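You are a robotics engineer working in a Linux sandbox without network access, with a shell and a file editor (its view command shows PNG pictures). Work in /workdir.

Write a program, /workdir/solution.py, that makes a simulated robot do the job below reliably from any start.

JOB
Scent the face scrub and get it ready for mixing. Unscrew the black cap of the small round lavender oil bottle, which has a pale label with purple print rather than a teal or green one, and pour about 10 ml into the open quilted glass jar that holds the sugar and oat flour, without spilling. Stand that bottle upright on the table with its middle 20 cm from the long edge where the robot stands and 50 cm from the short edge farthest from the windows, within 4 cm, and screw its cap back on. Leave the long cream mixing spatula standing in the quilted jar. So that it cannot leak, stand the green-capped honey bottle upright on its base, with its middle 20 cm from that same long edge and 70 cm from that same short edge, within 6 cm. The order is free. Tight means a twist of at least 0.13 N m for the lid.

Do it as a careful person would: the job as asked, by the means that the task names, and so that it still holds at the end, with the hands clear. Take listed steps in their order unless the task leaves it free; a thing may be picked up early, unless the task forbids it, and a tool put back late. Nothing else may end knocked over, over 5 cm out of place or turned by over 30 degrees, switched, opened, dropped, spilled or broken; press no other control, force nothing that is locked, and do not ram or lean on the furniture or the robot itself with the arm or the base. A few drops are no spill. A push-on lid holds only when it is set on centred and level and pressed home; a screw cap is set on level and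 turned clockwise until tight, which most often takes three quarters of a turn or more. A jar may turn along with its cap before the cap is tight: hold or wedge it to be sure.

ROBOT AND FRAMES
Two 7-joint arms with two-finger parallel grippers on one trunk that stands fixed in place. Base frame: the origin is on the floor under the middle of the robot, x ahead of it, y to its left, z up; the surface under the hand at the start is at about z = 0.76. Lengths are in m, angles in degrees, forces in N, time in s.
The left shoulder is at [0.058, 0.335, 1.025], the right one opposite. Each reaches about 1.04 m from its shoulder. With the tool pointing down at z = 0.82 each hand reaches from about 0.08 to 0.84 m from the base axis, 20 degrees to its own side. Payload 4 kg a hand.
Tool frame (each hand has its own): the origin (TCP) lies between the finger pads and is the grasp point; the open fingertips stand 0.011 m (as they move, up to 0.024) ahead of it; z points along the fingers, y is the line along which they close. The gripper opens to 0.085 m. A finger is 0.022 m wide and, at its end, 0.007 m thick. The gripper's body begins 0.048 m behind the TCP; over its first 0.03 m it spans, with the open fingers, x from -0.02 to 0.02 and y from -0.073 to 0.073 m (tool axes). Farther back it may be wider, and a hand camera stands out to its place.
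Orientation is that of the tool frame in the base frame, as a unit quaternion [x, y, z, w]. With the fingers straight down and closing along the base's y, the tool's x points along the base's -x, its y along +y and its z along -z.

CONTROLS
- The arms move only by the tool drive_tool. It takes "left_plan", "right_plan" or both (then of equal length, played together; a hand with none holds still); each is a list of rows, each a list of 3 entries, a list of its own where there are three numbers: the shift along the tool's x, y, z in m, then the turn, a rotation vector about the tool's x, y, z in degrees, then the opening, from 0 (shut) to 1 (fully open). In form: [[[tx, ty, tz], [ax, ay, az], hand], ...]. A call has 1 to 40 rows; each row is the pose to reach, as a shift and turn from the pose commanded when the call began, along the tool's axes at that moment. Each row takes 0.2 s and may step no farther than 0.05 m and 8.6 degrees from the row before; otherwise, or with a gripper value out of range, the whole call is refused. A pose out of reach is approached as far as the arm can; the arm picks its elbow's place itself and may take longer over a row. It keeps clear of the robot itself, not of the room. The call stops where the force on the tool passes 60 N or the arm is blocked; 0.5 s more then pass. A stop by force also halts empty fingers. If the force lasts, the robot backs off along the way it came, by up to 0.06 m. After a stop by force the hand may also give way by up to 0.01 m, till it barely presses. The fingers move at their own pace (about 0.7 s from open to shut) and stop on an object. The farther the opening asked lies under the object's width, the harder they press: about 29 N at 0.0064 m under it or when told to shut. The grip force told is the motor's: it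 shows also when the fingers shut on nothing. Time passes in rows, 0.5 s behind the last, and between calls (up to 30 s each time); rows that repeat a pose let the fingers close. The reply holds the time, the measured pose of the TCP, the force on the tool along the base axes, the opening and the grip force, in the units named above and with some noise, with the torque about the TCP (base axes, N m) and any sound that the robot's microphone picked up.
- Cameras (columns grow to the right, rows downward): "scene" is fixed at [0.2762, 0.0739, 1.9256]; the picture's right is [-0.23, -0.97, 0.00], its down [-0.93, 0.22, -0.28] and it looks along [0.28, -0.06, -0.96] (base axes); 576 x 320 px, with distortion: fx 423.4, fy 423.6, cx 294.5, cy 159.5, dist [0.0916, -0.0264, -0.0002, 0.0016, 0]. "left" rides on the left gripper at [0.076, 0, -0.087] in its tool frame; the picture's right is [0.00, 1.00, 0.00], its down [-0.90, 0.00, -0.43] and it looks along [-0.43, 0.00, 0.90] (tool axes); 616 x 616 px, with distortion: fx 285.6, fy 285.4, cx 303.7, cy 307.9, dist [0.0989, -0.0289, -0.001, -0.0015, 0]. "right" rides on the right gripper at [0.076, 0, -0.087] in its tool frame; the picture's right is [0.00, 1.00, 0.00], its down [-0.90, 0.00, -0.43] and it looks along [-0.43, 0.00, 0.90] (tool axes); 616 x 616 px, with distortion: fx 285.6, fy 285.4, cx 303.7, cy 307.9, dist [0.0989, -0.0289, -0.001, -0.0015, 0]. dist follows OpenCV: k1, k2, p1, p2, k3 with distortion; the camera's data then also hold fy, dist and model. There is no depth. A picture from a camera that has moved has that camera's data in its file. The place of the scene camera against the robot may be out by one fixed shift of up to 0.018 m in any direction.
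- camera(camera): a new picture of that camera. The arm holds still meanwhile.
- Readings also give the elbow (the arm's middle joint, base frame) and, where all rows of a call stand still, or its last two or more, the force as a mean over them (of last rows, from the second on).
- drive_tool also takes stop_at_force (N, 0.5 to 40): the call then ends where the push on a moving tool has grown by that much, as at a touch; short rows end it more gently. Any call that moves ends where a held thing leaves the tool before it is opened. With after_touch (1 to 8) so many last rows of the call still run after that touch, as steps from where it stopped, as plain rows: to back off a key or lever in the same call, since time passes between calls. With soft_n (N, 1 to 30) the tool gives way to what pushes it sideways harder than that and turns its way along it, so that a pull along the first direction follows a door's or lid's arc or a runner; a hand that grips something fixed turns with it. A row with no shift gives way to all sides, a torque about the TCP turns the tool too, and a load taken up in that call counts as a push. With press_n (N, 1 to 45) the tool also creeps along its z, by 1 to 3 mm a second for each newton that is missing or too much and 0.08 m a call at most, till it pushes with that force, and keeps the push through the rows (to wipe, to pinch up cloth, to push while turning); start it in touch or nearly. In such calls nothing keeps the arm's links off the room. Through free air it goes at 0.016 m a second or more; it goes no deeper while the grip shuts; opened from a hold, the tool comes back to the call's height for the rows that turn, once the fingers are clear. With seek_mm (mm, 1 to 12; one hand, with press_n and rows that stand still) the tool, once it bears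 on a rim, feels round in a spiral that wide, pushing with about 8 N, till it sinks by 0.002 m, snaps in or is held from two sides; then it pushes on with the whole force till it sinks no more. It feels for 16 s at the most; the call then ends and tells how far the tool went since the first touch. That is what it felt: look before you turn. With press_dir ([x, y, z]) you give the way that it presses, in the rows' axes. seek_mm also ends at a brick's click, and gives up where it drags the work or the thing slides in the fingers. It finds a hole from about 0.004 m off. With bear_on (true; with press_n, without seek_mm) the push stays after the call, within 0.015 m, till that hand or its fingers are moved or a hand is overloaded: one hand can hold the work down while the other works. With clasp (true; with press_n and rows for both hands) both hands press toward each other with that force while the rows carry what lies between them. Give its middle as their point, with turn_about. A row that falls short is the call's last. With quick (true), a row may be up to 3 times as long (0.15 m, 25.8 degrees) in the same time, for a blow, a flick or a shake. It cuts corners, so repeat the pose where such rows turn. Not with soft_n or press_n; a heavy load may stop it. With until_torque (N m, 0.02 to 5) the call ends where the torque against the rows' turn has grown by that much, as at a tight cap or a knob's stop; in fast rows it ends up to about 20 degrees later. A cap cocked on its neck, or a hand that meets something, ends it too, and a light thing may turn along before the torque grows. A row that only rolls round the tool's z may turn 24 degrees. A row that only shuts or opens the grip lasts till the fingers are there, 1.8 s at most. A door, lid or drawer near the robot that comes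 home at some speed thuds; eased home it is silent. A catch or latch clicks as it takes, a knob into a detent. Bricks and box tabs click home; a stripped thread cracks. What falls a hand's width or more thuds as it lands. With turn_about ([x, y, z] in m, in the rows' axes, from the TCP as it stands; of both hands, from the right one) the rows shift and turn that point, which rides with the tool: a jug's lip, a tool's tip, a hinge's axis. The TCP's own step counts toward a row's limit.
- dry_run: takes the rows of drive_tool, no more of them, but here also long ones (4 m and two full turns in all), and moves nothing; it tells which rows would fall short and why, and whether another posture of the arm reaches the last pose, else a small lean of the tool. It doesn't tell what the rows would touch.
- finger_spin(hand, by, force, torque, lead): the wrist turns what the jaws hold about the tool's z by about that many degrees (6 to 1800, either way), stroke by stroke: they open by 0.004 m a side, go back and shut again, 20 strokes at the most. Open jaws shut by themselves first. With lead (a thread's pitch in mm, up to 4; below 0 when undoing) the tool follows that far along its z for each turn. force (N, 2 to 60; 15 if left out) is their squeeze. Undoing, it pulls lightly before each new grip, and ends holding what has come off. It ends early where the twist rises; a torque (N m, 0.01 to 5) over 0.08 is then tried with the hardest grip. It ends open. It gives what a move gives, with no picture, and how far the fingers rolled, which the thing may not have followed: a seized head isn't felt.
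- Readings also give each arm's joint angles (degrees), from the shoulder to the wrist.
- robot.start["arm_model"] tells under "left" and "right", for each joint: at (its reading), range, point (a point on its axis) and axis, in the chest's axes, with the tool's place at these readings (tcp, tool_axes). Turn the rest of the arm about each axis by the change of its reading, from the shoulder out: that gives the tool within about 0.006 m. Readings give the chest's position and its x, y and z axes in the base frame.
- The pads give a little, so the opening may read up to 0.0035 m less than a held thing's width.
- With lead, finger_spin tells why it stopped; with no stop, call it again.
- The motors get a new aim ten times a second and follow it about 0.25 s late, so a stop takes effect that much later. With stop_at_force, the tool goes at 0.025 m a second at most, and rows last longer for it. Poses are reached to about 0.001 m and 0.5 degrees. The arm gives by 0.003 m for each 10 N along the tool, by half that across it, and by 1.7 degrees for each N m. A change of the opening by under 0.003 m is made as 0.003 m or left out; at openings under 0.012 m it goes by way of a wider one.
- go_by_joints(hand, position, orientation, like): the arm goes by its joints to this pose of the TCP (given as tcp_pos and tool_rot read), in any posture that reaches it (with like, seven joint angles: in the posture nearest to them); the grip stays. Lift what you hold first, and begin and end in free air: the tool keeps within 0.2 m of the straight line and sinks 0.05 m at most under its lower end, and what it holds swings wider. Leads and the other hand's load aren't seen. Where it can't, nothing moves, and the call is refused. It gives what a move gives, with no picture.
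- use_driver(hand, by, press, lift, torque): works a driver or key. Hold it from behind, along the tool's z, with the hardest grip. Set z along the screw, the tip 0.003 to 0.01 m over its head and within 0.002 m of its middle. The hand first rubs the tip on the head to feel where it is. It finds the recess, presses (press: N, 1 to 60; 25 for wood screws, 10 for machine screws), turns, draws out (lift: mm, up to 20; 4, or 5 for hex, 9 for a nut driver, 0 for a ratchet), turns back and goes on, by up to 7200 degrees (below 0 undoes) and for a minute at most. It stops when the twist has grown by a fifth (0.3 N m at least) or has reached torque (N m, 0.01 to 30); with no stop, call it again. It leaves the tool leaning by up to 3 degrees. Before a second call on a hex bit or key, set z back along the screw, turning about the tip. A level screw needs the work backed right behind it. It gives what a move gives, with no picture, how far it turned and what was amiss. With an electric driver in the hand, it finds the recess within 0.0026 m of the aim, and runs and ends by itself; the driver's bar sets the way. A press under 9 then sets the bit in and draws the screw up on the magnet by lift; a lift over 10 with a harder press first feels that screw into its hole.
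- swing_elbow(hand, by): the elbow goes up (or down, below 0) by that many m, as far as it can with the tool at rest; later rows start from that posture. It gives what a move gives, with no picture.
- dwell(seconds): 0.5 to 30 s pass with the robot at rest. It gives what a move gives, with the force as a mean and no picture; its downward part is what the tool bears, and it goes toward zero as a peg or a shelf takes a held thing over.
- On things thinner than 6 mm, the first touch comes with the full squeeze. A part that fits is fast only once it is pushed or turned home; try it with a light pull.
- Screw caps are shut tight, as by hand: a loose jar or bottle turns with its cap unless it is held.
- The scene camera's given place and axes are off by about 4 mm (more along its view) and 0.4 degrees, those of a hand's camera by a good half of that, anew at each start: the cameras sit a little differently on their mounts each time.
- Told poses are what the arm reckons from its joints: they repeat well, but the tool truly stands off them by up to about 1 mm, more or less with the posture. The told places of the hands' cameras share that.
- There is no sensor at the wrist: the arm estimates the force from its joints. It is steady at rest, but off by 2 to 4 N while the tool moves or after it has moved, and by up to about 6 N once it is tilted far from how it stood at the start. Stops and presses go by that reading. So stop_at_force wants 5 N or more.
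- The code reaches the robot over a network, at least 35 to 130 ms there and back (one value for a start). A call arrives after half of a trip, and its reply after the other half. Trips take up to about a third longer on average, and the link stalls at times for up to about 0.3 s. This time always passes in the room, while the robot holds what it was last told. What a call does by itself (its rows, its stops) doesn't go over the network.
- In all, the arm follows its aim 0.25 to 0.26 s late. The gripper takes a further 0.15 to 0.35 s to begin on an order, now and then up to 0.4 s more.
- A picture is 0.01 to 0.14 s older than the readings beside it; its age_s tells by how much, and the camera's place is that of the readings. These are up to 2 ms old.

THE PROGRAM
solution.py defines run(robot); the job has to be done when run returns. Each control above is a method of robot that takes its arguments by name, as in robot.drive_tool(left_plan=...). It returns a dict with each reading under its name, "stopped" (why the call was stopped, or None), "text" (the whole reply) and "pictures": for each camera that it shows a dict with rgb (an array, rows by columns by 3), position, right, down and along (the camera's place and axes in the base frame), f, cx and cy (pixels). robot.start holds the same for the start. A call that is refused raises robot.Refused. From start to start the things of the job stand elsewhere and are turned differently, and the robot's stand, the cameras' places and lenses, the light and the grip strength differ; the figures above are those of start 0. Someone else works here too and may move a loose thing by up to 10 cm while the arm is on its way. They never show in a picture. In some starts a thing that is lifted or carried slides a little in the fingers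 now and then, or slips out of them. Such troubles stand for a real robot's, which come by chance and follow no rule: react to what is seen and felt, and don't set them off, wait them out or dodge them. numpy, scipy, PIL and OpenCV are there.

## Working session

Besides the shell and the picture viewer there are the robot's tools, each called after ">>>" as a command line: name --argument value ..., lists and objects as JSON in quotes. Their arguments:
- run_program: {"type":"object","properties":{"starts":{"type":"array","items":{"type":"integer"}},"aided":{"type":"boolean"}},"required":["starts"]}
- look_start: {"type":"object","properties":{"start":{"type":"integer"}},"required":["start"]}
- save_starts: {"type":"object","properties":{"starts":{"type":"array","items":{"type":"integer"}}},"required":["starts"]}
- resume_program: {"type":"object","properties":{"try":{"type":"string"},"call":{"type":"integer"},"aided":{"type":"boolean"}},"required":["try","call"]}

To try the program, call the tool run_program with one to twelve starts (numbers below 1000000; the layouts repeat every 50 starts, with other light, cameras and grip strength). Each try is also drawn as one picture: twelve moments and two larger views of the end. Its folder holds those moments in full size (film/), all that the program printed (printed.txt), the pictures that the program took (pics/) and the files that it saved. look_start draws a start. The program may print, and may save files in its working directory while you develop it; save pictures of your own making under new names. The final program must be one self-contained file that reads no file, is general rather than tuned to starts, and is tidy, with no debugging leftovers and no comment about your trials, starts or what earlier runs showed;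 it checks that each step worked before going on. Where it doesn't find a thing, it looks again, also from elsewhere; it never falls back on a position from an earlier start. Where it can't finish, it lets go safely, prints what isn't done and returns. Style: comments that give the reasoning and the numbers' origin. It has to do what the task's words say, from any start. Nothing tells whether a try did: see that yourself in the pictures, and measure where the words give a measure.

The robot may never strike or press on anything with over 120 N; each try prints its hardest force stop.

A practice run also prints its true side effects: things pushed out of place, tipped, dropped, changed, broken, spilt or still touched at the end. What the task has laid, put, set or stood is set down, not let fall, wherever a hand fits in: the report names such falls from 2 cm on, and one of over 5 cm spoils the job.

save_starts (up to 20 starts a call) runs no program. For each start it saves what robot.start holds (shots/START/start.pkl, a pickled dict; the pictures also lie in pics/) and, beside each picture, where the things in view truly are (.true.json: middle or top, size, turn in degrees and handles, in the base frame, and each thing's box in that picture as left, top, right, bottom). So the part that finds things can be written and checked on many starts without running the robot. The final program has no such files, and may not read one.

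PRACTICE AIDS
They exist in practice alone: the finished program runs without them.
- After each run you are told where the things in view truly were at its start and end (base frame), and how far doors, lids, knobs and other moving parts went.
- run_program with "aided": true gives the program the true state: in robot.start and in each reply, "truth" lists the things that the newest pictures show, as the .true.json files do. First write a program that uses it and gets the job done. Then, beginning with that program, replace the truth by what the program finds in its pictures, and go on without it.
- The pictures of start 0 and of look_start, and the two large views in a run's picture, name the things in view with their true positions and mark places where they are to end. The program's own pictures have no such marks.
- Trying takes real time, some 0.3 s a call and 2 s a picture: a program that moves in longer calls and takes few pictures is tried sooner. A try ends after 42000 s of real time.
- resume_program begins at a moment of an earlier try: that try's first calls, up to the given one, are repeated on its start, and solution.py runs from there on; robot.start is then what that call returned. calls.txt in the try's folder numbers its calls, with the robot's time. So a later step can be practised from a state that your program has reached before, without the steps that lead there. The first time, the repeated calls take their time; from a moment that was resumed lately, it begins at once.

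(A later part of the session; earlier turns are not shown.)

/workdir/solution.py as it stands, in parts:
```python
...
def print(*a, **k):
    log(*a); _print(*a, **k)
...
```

```bash
cd /workdir/src; cat c_move.py; sed -n 1,330p d_job.py
```

```text
# ---------------------------------------------------------------------------- planning

# A stretch of a plan: the poses, the balls of hand and load, the things that may be touched,
# the height under which nothing may go, and the least gap to everything else.
Leg = namedtuple('Leg', 'poses shape touches floor margin', defaults=((), -np.inf, 0.012))


class Workspace:
    """Both arms and what stands around them. Finds ways that the joints allow and that are clear."""

    def __init__(self, robot):
        self.robot = robot
        self.right, self.left = self.arms = Arm(robot, 'right'), Arm(robot, 'left')
        self.posts = {'trunk': [(0.0, 0.0, 0.17, 1.0)]}

    def other(self, arm):
        return self.left if arm is self.right else self.right

    def obstacles(self, leg):
        return np.array([post for name, group in self.posts.items() if name not in leg.touches
                         for post in group])

    def is_promising(self, arm, legs):
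        """A quick test of the legs, for reach and with the hand alone."""
        return all(arm.may_reach(leg.poses) for leg in legs) and all(
            room_to_posts(carried(pose, leg.shape), self.obstacles(leg)) >= leg.margin
            for leg in legs for pose in in_steps(leg.poses[0], leg.poses, 0.04, 30))

    def is_clear(self, arm, postures, leg):
        posts, other = self.obstacles(leg), self.other(arm)
        rival = other.whole(other.joints, other.shape())
        for joints in postures:
            balls = arm.whole(joints, leg.shape)
            if lowest(balls) < leg.floor or room_to_posts(balls, posts) < leg.margin:
                return False
            if 'arm' not in leg.touches and (cdist(balls[:, :3], rival[:, :3])
                                             - balls[:, 3:] - rival[:, 3]).min() < 0.02:
                return False
        return True

    def works(self, arm, joints, legs):
        """Whether the arm can go through the legs from that posture without touching anything."""
        for leg in legs:
            postures = arm.follow(joints, leg.poses)
            if postures is None or not self.is_clear(arm, postures, leg):
                return False
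            joints = postures[-1]
        return True

    @staticmethod
    def cruising(pose, shape, extra=0.0):
        """The pose, raised if need be so that the hand and its load clear everything."""
        return pose.raised(max(0.0, CRUISE + 0.002 + extra - lowest(carried(pose, shape))))

    def risen(self, arm, extra=0.0):
        """Straight up to the cruising height, or drawn in on the way if the arm is too stretched."""
        high = self.cruising(arm.pose, arm.shape(), extra)
        poses = (high.moved(-heading(arm.bearing(high.place)) * pull) for pull in (0.0, 0.04, 0.08))
        return next((pose for pose in poses if arm.follow(arm.joints, [pose])), high)

    @staticmethod
    def gate(arm, pose):
        """A pose high above, in easy reach, for a change of posture that may sink by 0.05 m."""
        high = pose.raised(max(0.0, 1.04 - pose.place[2]))
        poses = [high.moved(-heading(arm.bearing(pose.place)) * pull)
                 for pull in (0.0, 0.06, 0.12, 0.18, -0.06)]
        return next((pose for pose in poses if arm.may_reach([pose, pose.raised(0.03)])), high)

    def way_to(self, arm, legs, near=False):
        """How to get to the start of the legs so that they work: a list of moves, or None."""
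        goal, shape, touches = legs[0].poses[0], arm.shape(), legs[0].touches
        if near or apart(arm.pose.place, goal.place) < 0.03:
            if self.works(arm, arm.joints, [legs[0]._replace(poses=[goal], shape=shape)] + legs):
                return [(goal, None)]
        for extra in (0.0, 0.04, 0.09):
            rise, arrive = self.risen(arm, extra), self.cruising(goal, shape, extra)
            level = by_quarters(rise, arrive)
            across = [Leg([rise], shape, tuple(self.posts) + ('arm',)),
                      Leg(level, shape, (), CRUISE - 0.015), Leg([goal], shape, touches)]
            if self.works(arm, arm.joints, across + legs):
                return [(pose, None) for pose in [rise, *level, goal]]
        if arm.load is not None:
            return None
        leave = [self.risen(arm), self.gate(arm, arm.pose)]
        enter = [self.gate(arm, goal), self.cruising(goal, shape), goal]
        before = (arm.follow(arm.joints, leave) or [arm.joints])[-1]
        for joints in arm.postures_for(enter[0]):
            if (self.works(arm, joints, [Leg(enter, shape, touches)] + legs)
                    and self.is_clear(arm, np.linspace(before, joints, 20), Leg([], shape, (), CRUISE))):
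                return ([(pose, None) for pose in leave] + [(enter[0], joints)]
                        + [(pose, None) for pose in enter[1:]])
        return None

    def travel(self, plan, opening=None):
        """Go the plan's way. If the robot refuses a change of posture, another one is sought."""
        arm = plan.arm
        for _ in range(4):
            before = [pose for pose, _ in itertools.takewhile(lambda move: move[1] is None, plan.way)]
            arm.move(*before, opening=opening)
            rest = plan.way[len(before):]
            if not rest or arm.go_by_joints(*rest[0]):
                arm.move(*[pose for pose, _ in rest[1:]])
                return
            plan.way = self.way_to(arm, plan.legs)
            if plan.way is None:
                break
        raise Trouble(f'the {arm.name} arm would not change its posture')

    def choose(self, plans, near=False):
        """The first of the plans that works, with the way to its start, or None."""
        for plan in plans:
            if self.is_promising(plan.arm, plan.legs):
                plan.way = self.way_to(plan.arm, plan.legs, near)
                if plan.way:
                    return plan
        return None

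    def try_to_go(self, arm, poses):
        """Take the hand to the first of the poses that it can get to; tells whether there was one."""
        plan = self.choose(SimpleNamespace(arm=arm, legs=[Leg([pose], arm.shape())]) for pose in poses)
        if plan and not arm.pose.is_near(plan.way[-1][0], 0.002, 1):
            self.travel(plan)
        return plan is not None

    def go(self, arm, *poses):
        """The robot may find a way up out of a cramped posture where the model of its joints sees none."""
        if not self.try_to_go(arm, poses):
            arm.move(self.risen(arm, 0.04))
            if not self.try_to_go(arm, poses):
                raise Trouble(f'the {arm.name} hand has no clear way to {poses[0].place.round(2)}')

    def park(self, arm):
        """High up on its own side, where the hand is out of the other's way and of all things."""
        if arm.pose.place[1] * arm.side < 0.38 or arm.pose.place[2] < 1.08:
            self.go(arm, *[Pose([x, arm.side * 0.42, 1.1], aim(azimuth, dip))
                           for x, dip, azimuth in itertools.product((0.42, 0.5), (70, 90), (0, 60, -60))])

    def park_both(self):
        """The higher hand goes first, as it may stand in the other's way."""
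        for arm in sorted(self.arms, key=lambda arm: -arm.pose.place[2]):
            self.park(arm)


# ---------------------------------------------------------------------------- handling

BALLS = {
    'oil': np.r_[rod([0.012, 0, 0], [0.045, 0, 0], OIL_RADIUS + 0.001),
                 rod([0.06, 0, 0], [0.072, 0, 0], 0.011)],
    'spatula': rod([-SPATULA_HALF, 0, 0], [SPATULA_HALF, 0, 0], 0.004),
    'honey': np.r_[rod([-0.065, -0.011, 0], [0.015, -0.011, 0], HONEY_THICK / 2),
                   rod([-0.065, 0.011, 0], [0.015, 0.011, 0], HONEY_THICK / 2),
                   rod([0.045, 0, 0], [0.085, 0, 0], 0.02)],
}

# The opening on the way to a thing, and the least and greatest width that show it is held.
Grip = namedtuple('Grip', 'opening least most')
BY_CAP, BY_NECK, BY_BODY = Grip(0.55, 0.020, 0.027), Grip(0.55, 0.015, 0.023), Grip(0.82, 0.028, 0.034)
BY_HANDLE, BY_FLANKS = Grip(0.4, 0.006, 0.020), Grip(1.0, 0.060, 0.080)

# Places from which the hands' cameras cover the table: (side, TCP, azimuth, dip).
OUTLOOKS = ((-1, (0.42, -0.30, 1.10), 0, 70), (-1, (0.52, -0.14, 1.08), 0, 42),
            (1, (0.40, 0.45, 1.10), 0, 95), (1, (0.46, 0.30, 1.06), 0, 48))
MORE_OUTLOOKS = ((1, (0.38, 0.55, 1.18), 0, 100), (-1, (0.55, -0.40, 1.04), 0, 55),
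                 (1, (0.55, 0.40, 1.04), -10, 65), (-1, (0.60, -0.10, 1.04), 10, 60),
                 (1, (0.45, 0.15, 1.08), -10, 75), (-1, (0.40, -0.10, 1.08), 0, 90))


def posts_of(name, pose):
    if name == 'jar':
        return [(*pose.place[:2], JAR_RADIUS, TABLE + JAR_HEIGHT)]
    return [(x, y, radius, z + radius) for x, y, z, radius in carried(pose, BALLS[name])]


def nearest_first(arms, place):
    return sorted(arms, key=lambda arm: apart(arm.shoulder, place))


class Transfer:
    """A plan to take a thing and carry it. The hold is the tool's pose in the thing's frame."""

    def __init__(self, arm, name, grip, pose, hold, key):
        self.arm, self.name, self.grip, self.hold, self.key = arm, name, grip, hold, key
        self.grasp, self.load = pose * hold, carried(hold.inverse(), BALLS[name])
        self.empty = hand_balls(grip.opening * FULL_OPENING)
        self.laden = np.r_[hand_balls((grip.least + grip.most) / 2), self.load]
        self.legs = self.path = self.down = self.leave = self.way = None
        self.trail = []

    def via(self, hover, path, down, leave, margin):
        """Hover that far behind the grasp, follow the path, set down, and leave by those poses."""
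        self.path, self.down, self.leave, touches = path, down, leave, (self.name,)
        self.legs = [Leg([self.grasp.backed(hover), self.grasp], self.empty, touches, margin=margin),
                     Leg(path[:1], self.laden, touches, margin=margin),
                     Leg(path[1:] + [down], self.laden, touches, margin=max(margin, 0.008)),
                     Leg(leave, self.empty, touches, margin=0.008)]
        return self


class Handler(Workspace):
    """Finds things, takes them and puts them down, and keeps track of where they are."""

    def __init__(self, robot):
        super().__init__(robot)
        self.corner = None
        self.places = {}        # each thing's likeliest pose
        self.unsure = {'jar', 'oil', 'spatula', 'honey'}
        self.in_hand = {}       # for each arm, the transfer that it is carrying out

    def look(self, arm, at_load=False):
        view = View(self.robot.camera(camera=arm.name)['pictures'][arm.name], arm)
        if not at_load:
            other = self.other(arm)
            view.hide_balls(other.whole(other.joints, other.shape()))
            if arm.load is not None:
                view.hide_balls(carried(arm.pose, arm.load))
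        return view

    def look_from(self, arm, poses):
        """A view from the first of the poses that the hand can get to, or None."""
        other = self.other(arm)
        if other.load is None and apart(other.pose.place, poses[0].place) < 0.35:
            self.park(other)
        return self.look(arm) if self.try_to_go(arm, poses) else None

    def views_of_table(self, outlooks):
        for side, place, azimuth, dip in outlooks:
            arm = self.left if side > 0 else self.right
            view = arm.load is None and self.look_from(arm, [Pose(place, aim(azimuth, dip))])
            if view:
                if dip < 50:    # the pads then stand out against the table
                    calibrate(arm, view)
                yield view

    def views_of(self, place, arms):
        """Views of a place from several sides. A hand that holds the open bottle stays fairly level."""
        for skew, arm in itertools.product((0, 35, -35), arms):
            dips = (55, 40, 75) if arm.load is None else (35, 25)
            aims = [Pose(over(place, 0.03), aim(arm.bearing(place) + skew, dip)) for dip in dips]
            view = self.look_from(arm, [pose.backed(far) for far in (0.28, 0.36, 0.45, 0.2) for pose in aims])
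            if view:
                yield view

    def note(self, name, pose, sure=True):
        """Keep where a thing is, and the posts that the arms have to go around."""
        self.places[name], self.posts[name] = pose, posts_of(name, pose)
        self.unsure = self.unsure - {name} if sure else self.unsure | {name}

    def see(self, name, views, anywhere=False):
        """Find a thing in the views, near its last place unless told otherwise. Gives its pose or None."""
        pose = find(name, views, self.corner, None if anywhere else self.places[name],
                    self.posts.get('bottles', ()))
        if pose is None:
            self.unsure.add(name)
        else:
            self.note(name, pose)
            if name == 'oil' and 'bottles' not in self.posts:
                self.posts['bottles'] = other_bottles(views, self.corner, pose)
        return pose

    def survey(self):
        views = list(self.views_of_table(OUTLOOKS))
        for more in itertools.chain([[]], ([view] for view in self.views_of_table(MORE_OUTLOOKS))):
            views += more
            self.corner = self.corner or find_corner(views)
            if self.corner and all([self.see(name, views, anywhere=True) for name in sorted(self.unsure)]):
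                break
        if self.corner is None:
            raise Trouble('the corner of the table was not seen')

    def search(self, name, arms):
        """Look at a thing's last place from several sides, and then over the whole table."""
        views, last = [], self.places.get(name)
        close = self.views_of(last.place, nearest_first(arms, last.place)) if last else []
        for view in itertools.chain(close, self.views_of_table(OUTLOOKS + MORE_OUTLOOKS)):
            views.append(view)
            if (last and len(views) > 1 and self.see(name, views[-3:])
                    or len(views) > 3 and self.see(name, views, anywhere=True)):
                return
        raise Trouble(f'the {name} was seen from none of {len(views)} places')

    def place_of(self, name):
        if name in self.unsure:
            self.search(name, [arm for arm in self.arms if arm.load is None])
        return self.places[name]

    def take(self, name, make_plans):
        """Bring a hand over a thing, look again, and grip it once it is where the plan expects it."""
        doubted, missed = None, []
        for _ in range(6):
            pose = self.place_of(name)
            untried = (plan for plan in make_plans(pose)
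                       if not any(plan.hold.is_near(hold, 0.01, 5) for hold in missed))
            plan = self.choose(untried, near=True) or self.choose(make_plans(pose), near=True)
            if plan is None:
                raise Trouble(f'no hand can take the {name} at {pose.place.round(2)}')
            arm = plan.arm
            self.travel(plan, plan.grip.opening)
            seen = self.see(name, [self.look(arm)])
            if seen is None or not seen.is_near(pose, 0.012, 8):
                continue
            plan = self.choose((fresh for fresh in make_plans(seen) if fresh.key == plan.key), near=True)
            if plan is None or len(plan.way) > 1:
                continue
            hover = plan.legs[0].poses[0]
            arm.move(hover)
            # The thing may be moved even now. If only the close view doubts it, that counts once.
            free = self.descend(plan)
            confirmed = doubted and doubted.is_near(seen, 0.005, 8)
            if free and not is_there(name, self.look(arm), seen) and not confirmed:
                doubted = seen
                arm.move(hover, step=0.015)
                continue
            if free:
                arm.grip(0)
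                if arm.holds(plan.grip):
                    arm.load, self.in_hand[arm] = plan.load, plan
                    del self.posts[name]
                    return plan
                arm.grip(plan.grip.opening)
            arm.move(hover, step=0.015)
            if self.see(name, [self.look(arm)]) and self.places[name].is_near(seen, 0.012, 8):
                missed.append(plan.hold)        # it has not been moved, so this hold is at fault
        raise Trouble(f'the {name} was not between the fingers in six approaches')

    @staticmethod
    def descend(plan):
        """Go down to the grasp, and tell whether the way was free."""
        arm = plan.arm
        if plan.name != 'spatula':
            return not arm.move(plan.grasp, step=0.01, touch=8)
        # It is so thin that the tips must all but touch the table: feel for the table, then
        # rise by the 0.001 m that the tips advance as they shut and 0.001 m more.
        arm.move(plan.grasp.raised(0.008), step=0.01, touch=8)
        felt = arm.move(plan.grasp.raised(-0.006), step=0.0015, touch=6)
        free = felt and arm.pose.place[2] < plan.grasp.place[2] + 0.004
        arm.move(arm.pose.raised(0.002))
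        return free

    def check_hold(self, plan):
        """If the thing has left the fingers, note that it is somewhere below them."""
        arm = plan.arm
        if not arm.holds(plan.grip):
            self.note(plan.name, Pose(over(arm.pose.place, 0.02), aim(0, 90)), sure=False)
            del self.in_hand[arm]
            arm.grip(plan.grip.opening)
            raise Trouble(f'the {plan.name} slipped out of the fingers')

    def carry(self, plan, poses, **pace):
        """Carry a thing through the poses, feeling after each that it is still there."""
        for pose in poses:
            plan.trail.append(plan.arm.pose)
            try:
                plan.arm.move(pose, **pace)
            except Trouble:
                plan.arm.grip(0)        # fingers that have lost their load need time to shut
                self.check_hold(plan)
                raise
            self.check_hold(plan)

    def set_down(self, plan, slack=0.025):
        """Lower what is held until it bears, which is within the slack if it has only slid. Then let go."""
        arm, bottom = plan.arm, plan.down.raised(-0.025)
        arm.move(bottom, step=0.002, touch=6)
        if arm.pose.place[2] > plan.down.place[2] + 0.004:
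            # The force is only an estimate and may have misled; a support is felt a second time.
            arm.move(bottom, step=0.002, touch=6)
        self.check_hold(plan)
        offset = arm.pose.place - plan.down.place
        if offset[2] > slack:
            raise Trouble(f'the {plan.name} met something {offset[2]:.3f} m above its place')
        del self.in_hand[arm]
        self.note(plan.name, plan.down * plan.hold.inverse(), sure=False)
        arm.grip(plan.grip.opening)
        arm.move(*[pose.moved(offset) for pose in plan.leave], step=0.015)

    def put_back(self, plan):
        """Return a thing the way it came."""
        plan.arm.move(*plan.trail[:0:-1], plan.grasp.raised(0.025), step=0.025, swing=6)
        plan.down, plan.leave = plan.grasp, [plan.grasp.backed(0.07)]
        self.set_down(plan, np.inf)

    def goals(self, name):
        """The place that the task gives, then places around it well within its tolerance."""
        inward, along, tolerance = GOALS[name]
        middle = self.corner.carry([inward, -along, 0.0])
        return [middle] + [middle + heading(angle) * tolerance / 2
                           for angle in (180, 90, 135, 45, 225, 0, 270)]

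    def is_at_goal(self, name):
        return (name not in self.unsure and stands(self.places[name])
                and apart(self.places[name].place, self.goals(name)[0]) < GOALS[name][2] * 0.75)


# ----------------------------------------------------------------------------- bottles

CAP_GRIP = 0.086            # the TCP over the oil bottle's base: the tips just pass the cap's foot

# How a bottle is gripped to stand it up: the grip, the x of its base, half its thickness, how far
# the TCP stays short of its axis, the x at which to grip, and the hand's dips once it stands.
Flanks = namedtuple('Flanks', 'grip base half short alongs dips')
FLANKS = {'honey': Flanks(BY_FLANKS, HONEY_BASE, HONEY_THICK / 2, 0.005, (0.0, 0.015), (20, 12, 30)),
          'oil': Flanks(BY_BODY, 0.0, OIL_RADIUS, 0.012, (0.032,), (32, 40))}


def cap_hold(lean):
    """A deep hold on the cap. The hand leans about the line between the pads, so they lie flat on it."""
    return Pose([0.074, 0, 0], pitch(90 - lean)).backed(0.007)


class Bottles(Handler):
    """Carries the oil bottle by its cap, and stands up bottles that lie."""

    def hanging_plans(self, arms, bottle, targets):
        """Take the standing oil bottle by its cap to one of the target poses."""
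        holds = [*itertools.product((0, 7, 14, 21, 28), (0, 20, -20, 40, -40)),
                 *itertools.product((0, 14), (65, -65, 90, -90))]
        for target, arm, (lean, skew) in itertools.product(targets, arms, holds):
            start = Pose(bottle.place, aim(arm.bearing(bottle.place) + skew, 0))
            plan = Transfer(arm, 'oil', BY_CAP, start, cap_hold(lean), (arm.name, lean, skew, *target.place))
            down = target * plan.hold
            path = [self.cruising(pose, plan.laden) for pose in (plan.grasp, down)] + [down.raised(0.025)]
            yield plan.via(0.065, path, down, [down.backed(0.065)], 0.003)

    def flank_plans(self, name, bottle, stages):
        """Grip a bottle across its width, bring it low over the table to its goal and pitch it up.

        To end above the table, the hand must dip past the vertical over a lying bottle, which
        needs more reach than a far one allows. That one is first laid down at the goal.
        """
        flanks = FLANKS[name]
        for goal, final, margin in itertools.product(self.goals(name), stages, (0.012, 0.003)):
            extras = flanks.dips if final else (0, -8, -15, -22, -30, 15)
            rolls = (0, 180) if stands(bottle) else (0,) if final else (0, 12, -12)
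            for roll, along, extra, arm in itertools.product(rolls, flanks.alongs, extras, self.arms):
                hold = Pose([along, 0, -flanks.short], turn([roll % 180 and roll, 0, 0]) @ pitch(extra))
                start = bottle * Pose([0, 0, 0], turn([180 * (roll == 180), 0, 0]))
                hand = [(start * hold).backed(0.085), start * hold]
                if not self.is_promising(arm, [Leg(hand, hand_balls(FULL_OPENING * flanks.grip.opening),
                                                   (name,), margin=margin)]):
                    continue
                for skew, aside in itertools.product((55, 40, 70, -55, -40, -70, 25, 85), (0.0, 0.04, -0.04)):
                    key = (arm.name, final, roll, along, extra, skew, aside, *goal)
                    plan = Transfer(arm, name, flanks.grip, start, hold, key)
                    yield self.raising(plan, goal, arm.bearing(goal) - arm.side * skew, final, aside, margin)

    @staticmethod
    def raising(plan, goal, azimuth, final, aside, margin):
        """The way of one such plan. The bottle's lowest edge stays 0.03 m over the table."""
        flanks = FLANKS[plan.name]

        def over_goal(dip):
            height = 0.03 - flanks.base * np.cos(np.radians(dip)) + flanks.half * np.sin(np.radians(dip))
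            return Pose(over(goal, height), aim(azimuth, dip))

        start, lifted = plan.grasp * plan.hold.inverse(), plan.grasp.raised(0.03)
        dips = (0,) if stands(start) else (90, 60, 30, 0) if final else (90,)
        path = [lifted] + [lifted.moved(start.axes[:, 1] * aside)] * bool(aside)
        path += [over_goal(dip) * plan.hold for dip in dips]
        down = path[-1].raised(-0.03)
        plan.via(0.085, path, down, [down.backed(0.06), down.backed(0.07).raised(0.04)], margin)
        if not final:
            next_hold = Pose([flanks.alongs[0], 0, -flanks.short], pitch(flanks.dips[0]))
            again = over_goal(90).raised(-0.03) * next_hold
            plan.legs.append(Leg([again.backed(0.085), again], plan.empty, (plan.name,)))
        return plan

    def freeing_plans(self, bottle):
        """Lift the oil bottle out from between others, fingers barely open, and lay it at its goal."""
        grip, goal = BY_BODY._replace(opening=0.5), self.goals('oil')[0]
        # The margin may be less than none, as the posts are 0.004 m wider than their bottles.
        for margin, along, lean, roll, yaw, arm, azimuth in itertools.product(
```

```bash
cd /workdir/src; sed -n 331,640p d_job.py
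```

```text
                (0.003, -0.003), (0.03, 0.012, 0.042, 0.049, 0.005), (0, 18, -18, 35, -35), (0, 12, -12),
                (0, 180), (self.left, self.right), (-55, 55, -125, 125)):
            hold = Pose([along, 0, -0.013], turn([roll, 0, 0]) @ turn([0, 0, yaw]) @ pitch(lean))
            plan = Transfer(arm, 'oil', grip, bottle, hold, (arm.name, along, lean, roll, yaw, azimuth))
            down = Pose(over(goal, OIL_RADIUS), aim(azimuth, 90)) * hold
            lifted = self.cruising(plan.grasp, plan.laden)
            path = [lifted, *by_quarters(lifted, self.cruising(down, plan.laden)), down.raised(0.025)]
            plan.via(0.085, path, down, [down.backed(0.085)], margin)
            plan.legs[1] = plan.legs[1]._replace(shape=plan.empty)      # the bottle may touch its neighbour
            yield plan

    def bottle_plans(self, name, bottle):
        if name == 'honey':
            return self.flank_plans(name, bottle, (True,) if stands(bottle) else (True, False))
        if stands(bottle):
            return self.hanging_plans((self.left, self.right), bottle,
                                      [Pose(goal, aim(0, 0)) for goal in self.goals('oil')])
        return itertools.chain(self.flank_plans(name, bottle, (True,)), self.freeing_plans(bottle))

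    def shift_bottle(self, name):
        """Stand a bottle at its goal, or else lay it where it can be stood up next."""
        self.place_of(name)
        if self.is_at_goal(name):
            return
        self.park_both()
        plan = self.take(name, lambda bottle: self.bottle_plans(name, bottle))
        self.carry(plan, plan.path, step=0.025, swing=6)
        self.set_down(plan)
        self.see(name, [self.look(plan.arm)])


# ----------------------------------------------------------------------------- the oil

BODY_HOLD = Pose([0.016, 0, -0.005], np.eye(3))     # low on the label, so that the level shows above it

# The bottle retains 0.9 ml less for each degree of tilt, and 15.5 ml at 85 degrees (by weight).
ML_PER_DEGREE, EMPTY_TILT = 0.9, 85 + 15.5 / 0.9


def pouring_pose(jar, azimuth, dip, side, tilt, hold):
    """The holder's pose for that tilt of the bottle, with the lip as low over the jar as it goes."""
    up = (hold.axes.T @ [1, 0, 0])      # the bottle's axis in the hand, which leans if it has slid
    cos = (np.cos(np.radians(tilt)) + up[2] * np.sin(np.radians(dip))) / (up[0] * np.cos(np.radians(dip)))
    axes = aim(azimuth, dip, side * np.degrees(np.arccos(np.clip(cos, -1, 1)))) @ hold.axes.T
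    axis = axes[:, 0]
    lip = axis * MOUTH + unit(axis * axis[2] - UP) * LIP_RADIUS
    # The stream flies on a little, so the lip stays 0.003 m short of the jar's middle.
    bottle = Pose(over(jar, JAR_HEIGHT) - unit(axis * [1, 1, 0]) * 0.003 - lip, axes)
    tool = bottle * hold
    balls = np.r_[carried(tool, hand_balls(0.031)), carried(bottle, BALLS['oil'])]
    rim = np.array([over(jar + heading(angle) * (JAR_RADIUS - 0.003), JAR_HEIGHT)
                    for angle in range(0, 360, 10)])
    reach = (balls[:, 3:] + 0.007) ** 2 - cdist(balls[:, :2], rim[:, :2]) ** 2
    rise = np.where(reach > 0, np.sqrt(np.abs(reach)) + rim[:, 2] - balls[:, 2:3], 0.0)
    return tool.raised(max(rise.max(), 0.008))


class Scenting(Bottles):
    """One hand, the holder, grips the bottle's body in the air; the capper works the cap."""

    def __init__(self, robot):
        super().__init__(robot)
        self.holder, self.capper = self.right, self.left
        self.meeting = None     # the holder's pose where the hands meet
        self.hold = None        # the holder's pose in the bottle's frame
        self.seat = None        # the capper's pose in the bottle's frame when the cap is on
        self.full = None        # the ml in the bottle before any were poured
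        self.poured, self.capped = 0.0, True

    def choose_holder(self):
        """The right hand, unless only the left one reaches the jar."""
        jar = self.place_of('jar')
        for self.holder, self.capper in ((self.right, self.left), (self.left, self.right)):
            if any(self.is_promising(plan.arm, plan.legs) for plan in self.pour_plans(jar, 90, BODY_HOLD)):
                return
        raise Trouble(f'neither hand reaches the jar at {jar.place.round(2)}')

    def meeting_plans(self):
        """The holder points across the robot's front, as its arm cannot fold enough to point ahead."""
        holder = self.holder
        for height, across in itertools.product((0.125, 0.15, 0.18, 0.24), (0.08, 0.16)):
            tool = Pose(over((0.52, -holder.side * across), height), aim(-holder.side * 70, 0)) * BODY_HOLD
            wait = tool.backed(0.10).moved([0, holder.side * 0.2, 0.08])
            yield SimpleNamespace(arm=holder, legs=[Leg([wait, tool.backed(0.10), tool], hand_balls(0.07),
                                                        ('arm', 'oil'), margin=0.02)])

    def way_out(self, plan):
        """Draw the bottle out through the widest lane between the others, so low that a slip does no harm.

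        Where there is no such lane, it is carried over them.
        """
        arm, low, posts = plan.arm, plan.grasp.raised(0.03), self.obstacles(Leg([], None))
        under = plan.down.raised(low.place[2] - plan.down.place[2])
        ways = [[low, low.moved(-heading(arm.bearing(low.place) + angle) * reach), *end]
                for end, reach, angle in itertools.product(([under, plan.down], [plan.down]), (0.14, 0.2),
                                                           range(-32, 33, 4))]
        way = max(ways, key=lambda way: min(room_to_posts(carried(pose, plan.laden), posts)
                                            for pose in in_steps(low, way, 0.02, 10)).round(3))
        is_wide = self.works(arm, arm.joints, [Leg(way, plan.laden, margin=0.018)])
        return way if is_wide else [plan.path[0], plan.down]

    def hand_over(self):
        """The capper brings the bottle by its cap, and the holder takes its body."""
        holder, capper = self.holder, self.capper
        self.park(capper)
        plan = self.choose(self.meeting_plans())
        if plan is None:
            raise Trouble('the holding hand has no way to a meeting place')
        self.travel(plan, BY_BODY.opening)
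        _, standoff, self.meeting = plan.legs[0].poses
        # The two pairs of pads stand crosswise, so each centres the bottle for the other.
        bottle = Pose((self.meeting * BODY_HOLD.inverse()).place, aim(holder.side * 20, 0))
        plan = self.take('oil', lambda pose: self.hanging_plans([capper], pose, [bottle] * stands(pose)))
        self.carry(plan, self.way_out(plan), step=0.025)
        holder.move(standoff)
        wanted = bottle.carry([0.03, 0, 0])
        for _ in range(4):
            hold = fit_in_hand([self.look(holder, at_load=True)], hanging_looks, capper.pose, plan.hold)
            if hold is None:
                raise Trouble('the bottle was not seen under the hand that carries it')
            # It may have slid; the capper makes up for that, since the holder must not grip askew.
            error = wanted - (capper.pose * hold.inverse()).carry([0.03, 0, 0])
            if np.linalg.norm(error) < 0.003:
                break
            self.carry(plan, [capper.pose.moved(error)])
        holder.move(self.meeting, step=0.02)
        holder.settle(self.meeting)
        holder.grip(0)
        if not holder.holds(BY_BODY):
            holder.grip(BY_BODY.opening)
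            holder.move(standoff)
            raise Trouble('the holding hand did not get the bottle')
        del self.in_hand[capper]
        self.hold, holder.load = BODY_HOLD, carried(BODY_HOLD.inverse(), BALLS['oil'])
        self.seat = (holder.pose * BODY_HOLD.inverse()).inverse() * bottle * Pose([CAP_GRIP, 0, 0], pitch(90))
        capper.grip(BY_CAP.opening)

    def seated(self):
        """The capper's pose when it has the cap, screwed on, between its pads."""
        return self.holder.pose * self.hold.inverse() * self.seat

    def check_bottle(self):
        if not self.holder.holds(BY_BODY):
            raise Trouble('the oil bottle slipped out of the holding hand')

    def measure_hold(self):
        """See how the open bottle sits in the holder now. Gives the view, or None if it does not show."""
        self.check_bottle()
        view = self.look(self.holder, at_load=True)
        hold = fit_in_hand([view], held_looks, view.tool, self.hold)
        if hold is None:
            return None
        self.hold, self.holder.load = hold, carried(hold.inverse(), BALLS['oil'])
        return view

    def spin(self, **how):
        """The thread's pitch is 0.003 m, and the cap goes on or off in three quarters of a turn."""
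        lead = 3 * np.sign(how['by'])
        return self.capper.read(self.robot.finger_spin(hand=self.capper.name, lead=lead, **how))

    def unscrew(self):
        """Take the cap off and lift it clear; tells whether it came."""
        capper = self.capper
        for force in (30, 45, 60):
            came = 'come off' in self.spin(by=-720, force=force)['text']
            if came:
                self.capped, capper.opening = False, 0
                capper.load = rod([0, 0, 0.012], [0, 0, 0.014], CAP_RADIUS)
                capper.move(capper.pose.backed(0.04), step=0.015)
            else:
                capper.grip(BY_CAP.opening)
            capper.roll_to(self.seated().axes)
            if came:
                return True
        return False

    def uncap(self):
        capper, seated = self.capper, self.seated()
        capper.move(seated.backed(0.01), seated, step=0.015, swing=5)
        capper.grip(0)
        if not capper.holds(BY_CAP):
            raise Trouble(f'the fingers shut to {capper.width:.3f} m, which is not the cap')
        if not self.unscrew():
            raise Trouble('the cap did not come off')
        # The seat is kept against the bottle as the camera shows it, so that errors of the fit cancel.
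        self.measure_hold()
        self.seat = (self.holder.pose * self.hold.inverse()).inverse() * seated
        capper.move(capper.pose.moved([0, capper.side * 0.28, 0.05]))

    def volume(self, highest):
        """The ml in the bottle, or None. Where the level does not show, other backgrounds are tried."""
        views, holds = [], []
        for swing in (0, 15, -15):
            turned = Pose(self.meeting.place, turn(UP * swing) @ self.meeting.axes)
            if self.try_to_go(self.holder, [turned]):
                self.robot.dwell(seconds=1.0)       # for the oil to come to rest
                view = self.measure_hold()
                if view:
                    views, holds = views + [view], holds + [self.hold]
                    level = oil_level(views, holds, highest)
                    if level:
                        return oil_below(level)
        return None

    def pour_plans(self, jar, tilt, hold):
        """The holder points at the jar and rolls about its own axis, which costs no reach."""
        holder = self.holder
        shape = np.r_[hand_balls(0.031), carried(hold.inverse(), BALLS['oil'])]
        for skew, dip, side in itertools.product((0, 20, -20, 40, -40, 60, -60), (12, 20), (-1, 1)):
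            azimuth = holder.bearing(jar.place) + skew
            # Nothing runs yet at 28 degrees short of the last tilt, as the dose takes 11 of them.
            poses = [pouring_pose(jar.place, azimuth, dip, side * holder.side, angle, hold)
                     for angle in tilt - np.arange(40, -1, -2)]
            hover = poses[0].raised(0.035)
            stage = self.cruising(Pose(hover.backed(0.08).place, aim(azimuth, dip)), shape)
            yield SimpleNamespace(arm=holder, key=(skew, dip, side), stage=stage, hover=hover,
                                  dry=poses[:7], wet=poses[7:],
                                  legs=[Leg([stage, hover], shape), Leg(poses, shape, ('jar',))])

    def look_and_replan(self, plan, tilt):
        """The same plan for the bottle and the jar as they are seen now; None if the jar has gone."""
        before = self.places['jar']
        self.measure_hold()
        seen = self.see('jar', [self.look(self.holder)])
        if seen is None or apart(seen.place, before.place) > 0.02:
            return None
        return next(fresh for fresh in self.pour_plans(seen, tilt, self.hold) if fresh.key == plan.key)

    def aim_at_jar(self, tilt):
        """Bring the lip over the jar, short of pouring. Gives the plan, or None to begin anew."""
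        holder = self.holder
        if 'jar' in self.unsure:
            self.search('jar', [holder])
        first = self.choose(self.pour_plans(self.places['jar'], tilt, self.hold))
        if first is None:
            raise Trouble('the holding hand cannot reach the jar')
        self.travel(first)
        holder.move(first.hover, swing=6)
        # The jar may be moved and the bottle may slide, so both are seen again at the last moment.
        plan = self.look_and_replan(first, tilt)
        if plan:
            holder.move(*plan.dry[::2], step=0.015)
        for _ in range(3):
            plan = plan and self.look_and_replan(plan, tilt)
            if plan:
                if holder.pose.is_near(plan.dry[-1], 0.005, 3):
                    return plan
                holder.move(plan.dry[-1], step=0.015)
        holder.move(holder.pose.raised(0.03), first.hover, first.stage, swing=6)
        return None

    def pour(self, tilt):
        holder = self.holder
        plan = next(filter(None, (self.aim_at_jar(tilt) for _ in range(4))), None)
        if plan is None:
            raise Trouble('the jar was never where the bottle was aimed')
        try:
            # 2 degrees a row: brisk enough that the oil leaves the lip instead of running down the neck.
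            holder.move(*plan.wet)
            self.robot.dwell(seconds=2.5)
            self.poured = DOSE
        finally:
            holder.move(*(plan.dry + plan.wet)[-3::-2], plan.hover, plan.stage)

    def dose(self):
        """Pour to the tilt that leaves 10 ml less, and tilt a little farther if the level says so."""
        self.full = self.full or self.volume(0.062)
        if self.full is None:
            raise Trouble('the level of the oil does not show')
        tilt = EMPTY_TILT - (self.full - DOSE) / ML_PER_DEGREE
        for _ in range(3):
            self.pour(tilt)
            # A level that has sunk behind the label is low enough.
            self.poured = self.full - (self.volume(0.052) or self.full - DOSE)
            if self.poured > ENOUGH:
                return
            tilt += min(3.0, (DOSE - self.poured) / ML_PER_DEGREE)

    def meet(self):
        if not self.holder.pose.is_near(self.meeting, 0.02, 5):
            self.go(self.holder, self.meeting)

    def recap(self):
        """Set the cap on the neck, let it feel its way down, and turn it until it is tight."""
        capper = self.capper
        self.meet()
        for _ in range(3):
            if not capper.holds(BY_CAP):
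                raise Trouble('the cap slipped out of the fingers')
            self.measure_hold()
            seated = self.seated()
            on_rim = seated.backed(MOUTH - CAP_FOOT)
            capper.move(on_rim.backed(0.04))
            capper.move(on_rim.backed(0.005), step=0.01, touch=8)
            capper.drive([[[0, 0, 0], [0, 0, 0], 0]] * 3, press_n=8, seek_mm=6)
            # On the thread it stands 0.003 m high; on the rim 0.015 m.
            if seated.inverse().carry(capper.pose.place)[2] < -0.009:
                capper.move(capper.pose.backed(0.04), step=0.015)
                continue
            # Twice the 0.13 N m that count as tight. A cocked cap binds within the first half turn.
            reply = self.spin(by=720, force=30, torque=0.3)
            capper.grip(BY_CAP.opening)
            capper.roll_to(seated.axes)
            capper.move(seated)
            self.capped = 'rose to the torque' in reply['text'] and abs(reply['fingers rolled']) > 180
            if self.capped:
                return
            capper.grip(0)
            if not self.unscrew():
                break
```

```bash
cd /workdir/src; sed -n 641,930p d_job.py
```

```text
        raise Trouble('the cap did not go on tight')

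    def hand_back(self):
        """The capper takes the bottle, by its cap or else by its neck, and stands it at its goal."""
        holder, capper = self.holder, self.capper
        if capper.load is not None and capper.holds(BY_CAP):
            self.lay_cap_down()
        capper.grip(BY_CAP.opening)
        self.meet()
        deep = self.seated().backed(-0.005)
        capper.move(*[deep.backed(0.05)] * (not capper.pose.is_near(deep, 0.02, 10)), deep, step=0.025)
        capper.grip(0)
        grip = BY_CAP if capper.holds(BY_CAP) else BY_NECK
        if not capper.holds(grip):
            raise Trouble('the bottle could not be taken back from the holding hand')
        hold = cap_hold(0)
        plan = Transfer(capper, 'oil', grip, capper.pose * hold.inverse(), hold, None)
        capper.load, self.in_hand[capper] = plan.load, plan
        plan.grasp = Pose(self.goals('oil')[0], aim(holder.side * 20, 0)) * hold     # where to put it back
        holder.grip(BY_BODY.opening)
        holder.move(holder.pose.backed(0.10), holder.pose.backed(0.10).moved([0, holder.side * 0.2, 0.08]))
        downs = [Pose(goal, aim(holder.side * 20, 0)) * hold for goal in self.goals('oil')]
        choice = self.choose(SimpleNamespace(arm=capper, legs=[Leg([down.raised(0.03), down], plan.laden)])
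                             for down in downs)
        if choice is None:
            raise Trouble('there is no clear way to the place for the oil bottle')
        plan.down = choice.legs[0].poses[1]
        plan.leave = [plan.down.backed(0.065)]
        self.carry(plan, [pose for pose, _ in choice.way], step=0.025)
        self.set_down(plan)
        self.see('oil', [self.look(capper)])

    def lay_cap_down(self):
        """Put a cap that would not go on beside the bottle's goal, open side down."""
        capper = self.capper
        down = Pose(over(self.goals('oil')[0] + [-0.06, capper.side * 0.08, 0], CAP_GRIP - CAP_FOOT + 0.003),
                    aim(capper.side * -20, 90))
        self.go(capper, down.raised(0.03))
        capper.move(down.raised(-0.01), step=0.002, touch=6)
        capper.grip(BY_CAP.opening)
        capper.move(self.cruising(down, capper.shape(), 0.12))

    def scent(self):
        """Open the bottle, pour and shut it; whatever happens, it is stood up afterwards."""
        if not stands(self.place_of('oil')):
            self.shift_bottle('oil')
            return
        self.choose_holder()
        self.hand_over()
        try:
            self.uncap()
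            try:
                self.dose()
            finally:
                if self.holder.holds(BY_BODY):
                    self.recap()
        finally:
            if self.holder.holds(BY_BODY):
                self.hand_back()
            else:
                self.note('oil', Pose(over(self.holder.pose.place, 0.02), aim(0, 90)), sure=False)


# ------------------------------------------------------------- the spatula and the whole

def spatula_hold(along, extra, yaw=0.0):
    """The tool's pose on the spatula, with the lowest corners of the shut tips at its underside.

    The tips are always level with each other: it is too thin for one of them to stand higher.
    """
    axes = turn([0, 0, yaw]) @ pitch(extra)
    corner = axes @ [0.011 * np.sign(extra), 0, fingertip(0.013)]
    return Pose([along, 0, SPATULA_THICK / 2] - corner, axes)


TASKS = {'pour': 'pour 10 ml of the lavender oil into the jar', 'cap': 'screw the cap on tight',
         'oil': 'stand the lavender bottle at its place', 'spatula': 'stand the spatula in the jar',
         'honey': 'stand the honey bottle at its place'}


class Job(Scenting):
    def __init__(self, robot):
        super().__init__(robot)
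        self.in_jar = False

    def jar_plans(self, spatula):
        """Pinch the handle, pitch the hand up so that the blade hangs, and lower it into the jar.

        The hand dips past the vertical at the grasp by as much as it dips under the horizontal
        at the jar.
        """
        jar, arms = self.places['jar'].place, nearest_first(self.arms, spatula.place)
        for arm, extra, skew in itertools.product(arms, (15, 8, 25), (0, 20, -20, 40, -40, 60)):
            hold = spatula_hold(0.055, extra)
            plan = Transfer(arm, 'spatula', BY_HANDLE, spatula, hold, (arm.name, extra, skew))
            bearing, lifted = arm.bearing(jar), self.cruising(plan.grasp, plan.laden)
            inward = Pose(over(arm.shoulder + heading(bearing) * 0.5, 0.24), aim(bearing, 90 + extra))
            outward = Pose(over(arm.shoulder + heading(bearing) * 0.62, 0.28), aim(bearing, extra))
            down = Pose(over(jar, SPATULA_HALF + 0.008), aim(bearing + skew, 0)) * hold
            path = [lifted, *by_quarters(lifted, inward), outward, down.raised(JAR_HEIGHT + 0.025)]
            plan.via(0.075, path, down, [down.backed(0.06), down.backed(0.09).raised(0.05)], 0.004)
            plan.legs[2:3] = [plan.legs[2]._replace(poses=path[1:]),
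                              Leg([down], hand_balls(0.013), ('spatula',))]     # the blade may enter the jar
            yield plan

    def relay_plans(self, spatula):
        """Lay the spatula down near the front edge, where it is in easier reach.

        The hand reaches farther by leaning along the spatula. Over one that lies far off and
        crosswise it stands askew, and the shutting pads turn the spatula into line.
        """
        holds = [(askew, along, -lean, yaw) for askew, along, lean, yaw in itertools.product(
            (0, 15, -15, 30, -30, 42, -42, 52, -52), (0.0, 0.045, -0.03), (0, 15, 30, 42, 52), (0, 180))
            if abs(askew) <= lean]
        for (askew, along, extra, yaw), arm, place, swing in itertools.product(
                holds, nearest_first(self.arms, spatula.place), (0.88, 1.05), (0, 45, -45)):
            turned = spatula * Pose([along, 0, 0], turn([0, 0, askew])) * Pose([-along, 0, 0], np.eye(3))
            target = Pose(self.corner.carry([0.18, -place, SPATULA_THICK / 2]),
                          turn(UP * swing) @ turned.axes)
            if apart(target.place, spatula.place) > 0.05:
                grip = BY_HANDLE._replace(opening=BY_HANDLE.opening + abs(askew) / 400)
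                plan = Transfer(arm, 'spatula', grip, turned, spatula_hold(along, extra, yaw),
                                (arm.name, askew, along, extra, yaw, place, swing))
                down = target * plan.hold
                path = [self.cruising(pose, plan.laden) for pose in (plan.grasp, down)] + [down.raised(0.02)]
                plan.via(0.075, path, down, [down.backed(0.075)], 0.004)
                plan.legs[2] = plan.legs[2]._replace(margin=0.02)
                yield plan

    def spatula_plans(self, spatula):
        return itertools.chain(self.jar_plans(spatula), self.relay_plans(spatula))

    def aim_blade(self, plan):
        """See where the jar is now and aim the blade into it. Tells whether the plan had to change."""
        watcher, before = self.other(plan.arm), self.places['jar']
        if not self.see('jar', [self.look(watcher)]):
            self.search('jar', [watcher])
        if apart(self.places['jar'].place, before.place) < 0.012:
            self.note('jar', before)        # the closer views before were the better ones
        # The middle of what goes into the jar is centred, so that a leaning spatula fits as well.
        inside = (plan.down * plan.hold.inverse()).carry([0.045 - SPATULA_HALF, 0, 0])
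        shift = over(self.places['jar'].place, 0.053) - inside
        if np.linalg.norm(shift) < 0.01:
            return False
        plan.down, *plan.leave = (pose.moved(shift) for pose in [plan.down, *plan.leave])
        return True

    def watch(self, plan):
        """Bring the free hand to see the jar, out of the way of the hand that is to go down to it."""
        swept = np.concatenate([carried(pose, plan.empty) for pose in (plan.arm.pose, plan.leave[-1])])
        self.posts['hand'] = np.c_[swept[:, [0, 1, 3]], swept[:, 2] + swept[:, 3]]
        try:
            next(self.views_of(self.places['jar'].place, [self.other(plan.arm)]), None)
        finally:
            del self.posts['hand']

    def lower_into_jar(self, plan):
        """The hand hides the jar from its own camera, so the other hand watches until the blade is inside."""
        arm, watcher = plan.arm, self.other(plan.arm)
        for _ in range(5):
            self.watch(plan)
            views = [self.look(hand, at_load=True) for hand in (arm, watcher)]
            plan.hold = fit_in_hand(views, pinched_looks, arm.pose, plan.hold, swing=30) or plan.hold
            arm.load = carried(plan.hold.inverse(), BALLS['spatula'])
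            if not self.aim_blade(plan):
                arm.move(plan.down.raised(0.05), step=0.005, touch=6)
                self.check_hold(plan)
                if not self.aim_blade(plan):
                    return
            top = plan.down.raised(JAR_HEIGHT + 0.025)
            self.carry(plan, [arm.pose.raised(top.place[2] - arm.pose.place[2])], step=0.02)
            self.park(watcher)
            rest = Leg([top, plan.down, *plan.leave], plan.empty, margin=0.004)
            if not self.works(arm, arm.joints, [rest]):
                break
            self.carry(plan, [top], step=0.02)
        raise Trouble('the spatula could not be brought over the jar where that stands now')

    def shift_spatula(self):
        """Stand the spatula in the jar, or else lay it where that can be done next."""
        self.place_of('jar'), self.place_of('spatula')
        self.park_both()
        plan = self.take('spatula', self.spatula_plans)
        self.carry(plan, plan.path, step=0.03, swing=7)
        if not stands(plan.down * plan.hold.inverse()):
            self.set_down(plan)
            self.see('spatula', [self.look(plan.arm)])
            return
        self.lower_into_jar(plan)
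        self.set_down(plan, 0.05)
        jar = self.places['jar']
        self.posts['spatula'] = self.spatula_post()
        views = itertools.chain([self.look(plan.arm)],
                                itertools.islice(self.views_of(jar.place, [plan.arm]), 2))
        self.in_jar = any(shows_spatula_in(view, jar) for view in views)
        if not self.in_jar:
            raise Trouble('the spatula does not show in the jar')

    def spatula_post(self):
        """The spatula in the jar may lean to any side."""
        return [(*self.places['jar'].place[:2], 0.06, TABLE + 0.19)]

    def spatula_comes_first(self):
        """It does if it can be taken now and, standing in the jar, leaves a way to the honey."""
        _, spatula, honey = (self.place_of(name) for name in ('jar', 'spatula', 'honey'))
        self.park_both()
        if not self.choose(self.spatula_plans(spatula)):
            return False
        lying = self.posts['spatula']
        self.posts['spatula'] = self.spatula_post()
        leaves_way = self.choose(self.bottle_plans('honey', honey)) is not None
        self.posts['spatula'] = lying
        return leaves_way

    def undone(self):
        done = {'pour': self.poured > ENOUGH, 'cap': self.capped, 'oil': self.is_at_goal('oil'),
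                'spatula': self.in_jar, 'honey': self.is_at_goal('honey')}
        return [task for task in done if not done[task]]

    def look_over_bottles(self):
        """A last look, since later steps or other people may have disturbed what stood."""
        self.park_both()
        middle = (self.goals('oil')[0] + self.goals('honey')[0]) / 2
        views = list(itertools.islice(self.views_of(middle, [self.left, self.right]), 2))
        for name in ('oil', 'honey'):
            if views and self.is_at_goal(name):
                self.see(name, views)

    def let_go(self, arm):
        """Put back what a hand holds. Failing that, lower it as far as it goes and open."""
        try:
            if arm in self.in_hand:
                self.put_back(self.in_hand[arm])
            elif arm is self.capper and arm.load is not None and arm.holds(BY_CAP):
                self.lay_cap_down()
        except Trouble as trouble:
            print(f'While putting it back: {trouble}.')
        if arm.load is not None and arm.width > 0.005:
            height = lowest(carried(arm.pose, arm.shape())) - TABLE
            arm.move(arm.pose.raised(0.003 - height), step=0.01, touch=6)
        if arm.opening == 0:
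            arm.grip(min(1.0, (arm.width + 0.03) / FULL_OPENING))
        if arm in self.in_hand:
            plan = self.in_hand.pop(arm)
            self.note(plan.name, arm.pose * plan.hold.inverse(), sure=False)

    def work(self):
        """Go on with the first thing that is not done, giving each five chances to go wrong."""
        self.survey()
        failures, looked_over = dict.fromkeys(TASKS, 0), False
        for _ in range(30):
            # An open bottle whose cap is off the hand is left alone, and oil is not poured past the spatula.
            barred = ['cap'] + ['pour', 'oil'] * (not self.capped) + ['pour'] * self.in_jar
            tasks = [task for task in self.undone() if failures[task] < 5 and task not in barred]
            if not tasks and looked_over:
                return
            task, looked_over = (tasks[0], False) if tasks else ('oil', True)
            try:
                if task == 'spatula' and 'honey' in tasks and not self.spatula_comes_first():
                    task = 'honey'
                if looked_over:
                    self.look_over_bottles()
                elif task == 'pour':
                    self.scent()
                elif task == 'spatula':
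                    self.shift_spatula()
                else:
                    self.shift_bottle(task)
            except Trouble as trouble:
                print(f'Trying to {TASKS[task]}: {trouble}.')
                failures[task] += 1
                self.let_go(self.left)
                self.let_go(self.right)


def run(robot):
    job = Job(robot)
    try:
        job.work()
        job.park_both()
    except (Trouble, robot.Refused) as trouble:
        print(f'Stopping: {trouble}.')
    for task in job.undone():
        print(f'Not done: {TASKS[task]}.')
```

```bash
cd /workdir/src; cat a_head.py b_see.py c_move.py d_job.py > ../solution.py; cd ..; python -m py_compile solution.py && echo compiled; grep -nE 'DevRobot|DRILL|open\(|truth|pickle|imwrite|np\.save|start [0-9]|trial' solution.py; wc -l solution.py; python -c "import solution; print(solution.run)"; cp solution.py solution_final_v1.py; md5sum solution.py
```

```text
compiled
1903 solution.py
<function run at 0x7f5d2c0d27a0>
0aa119d2bef209270d3c0b0a44e15a71  solution.py
```

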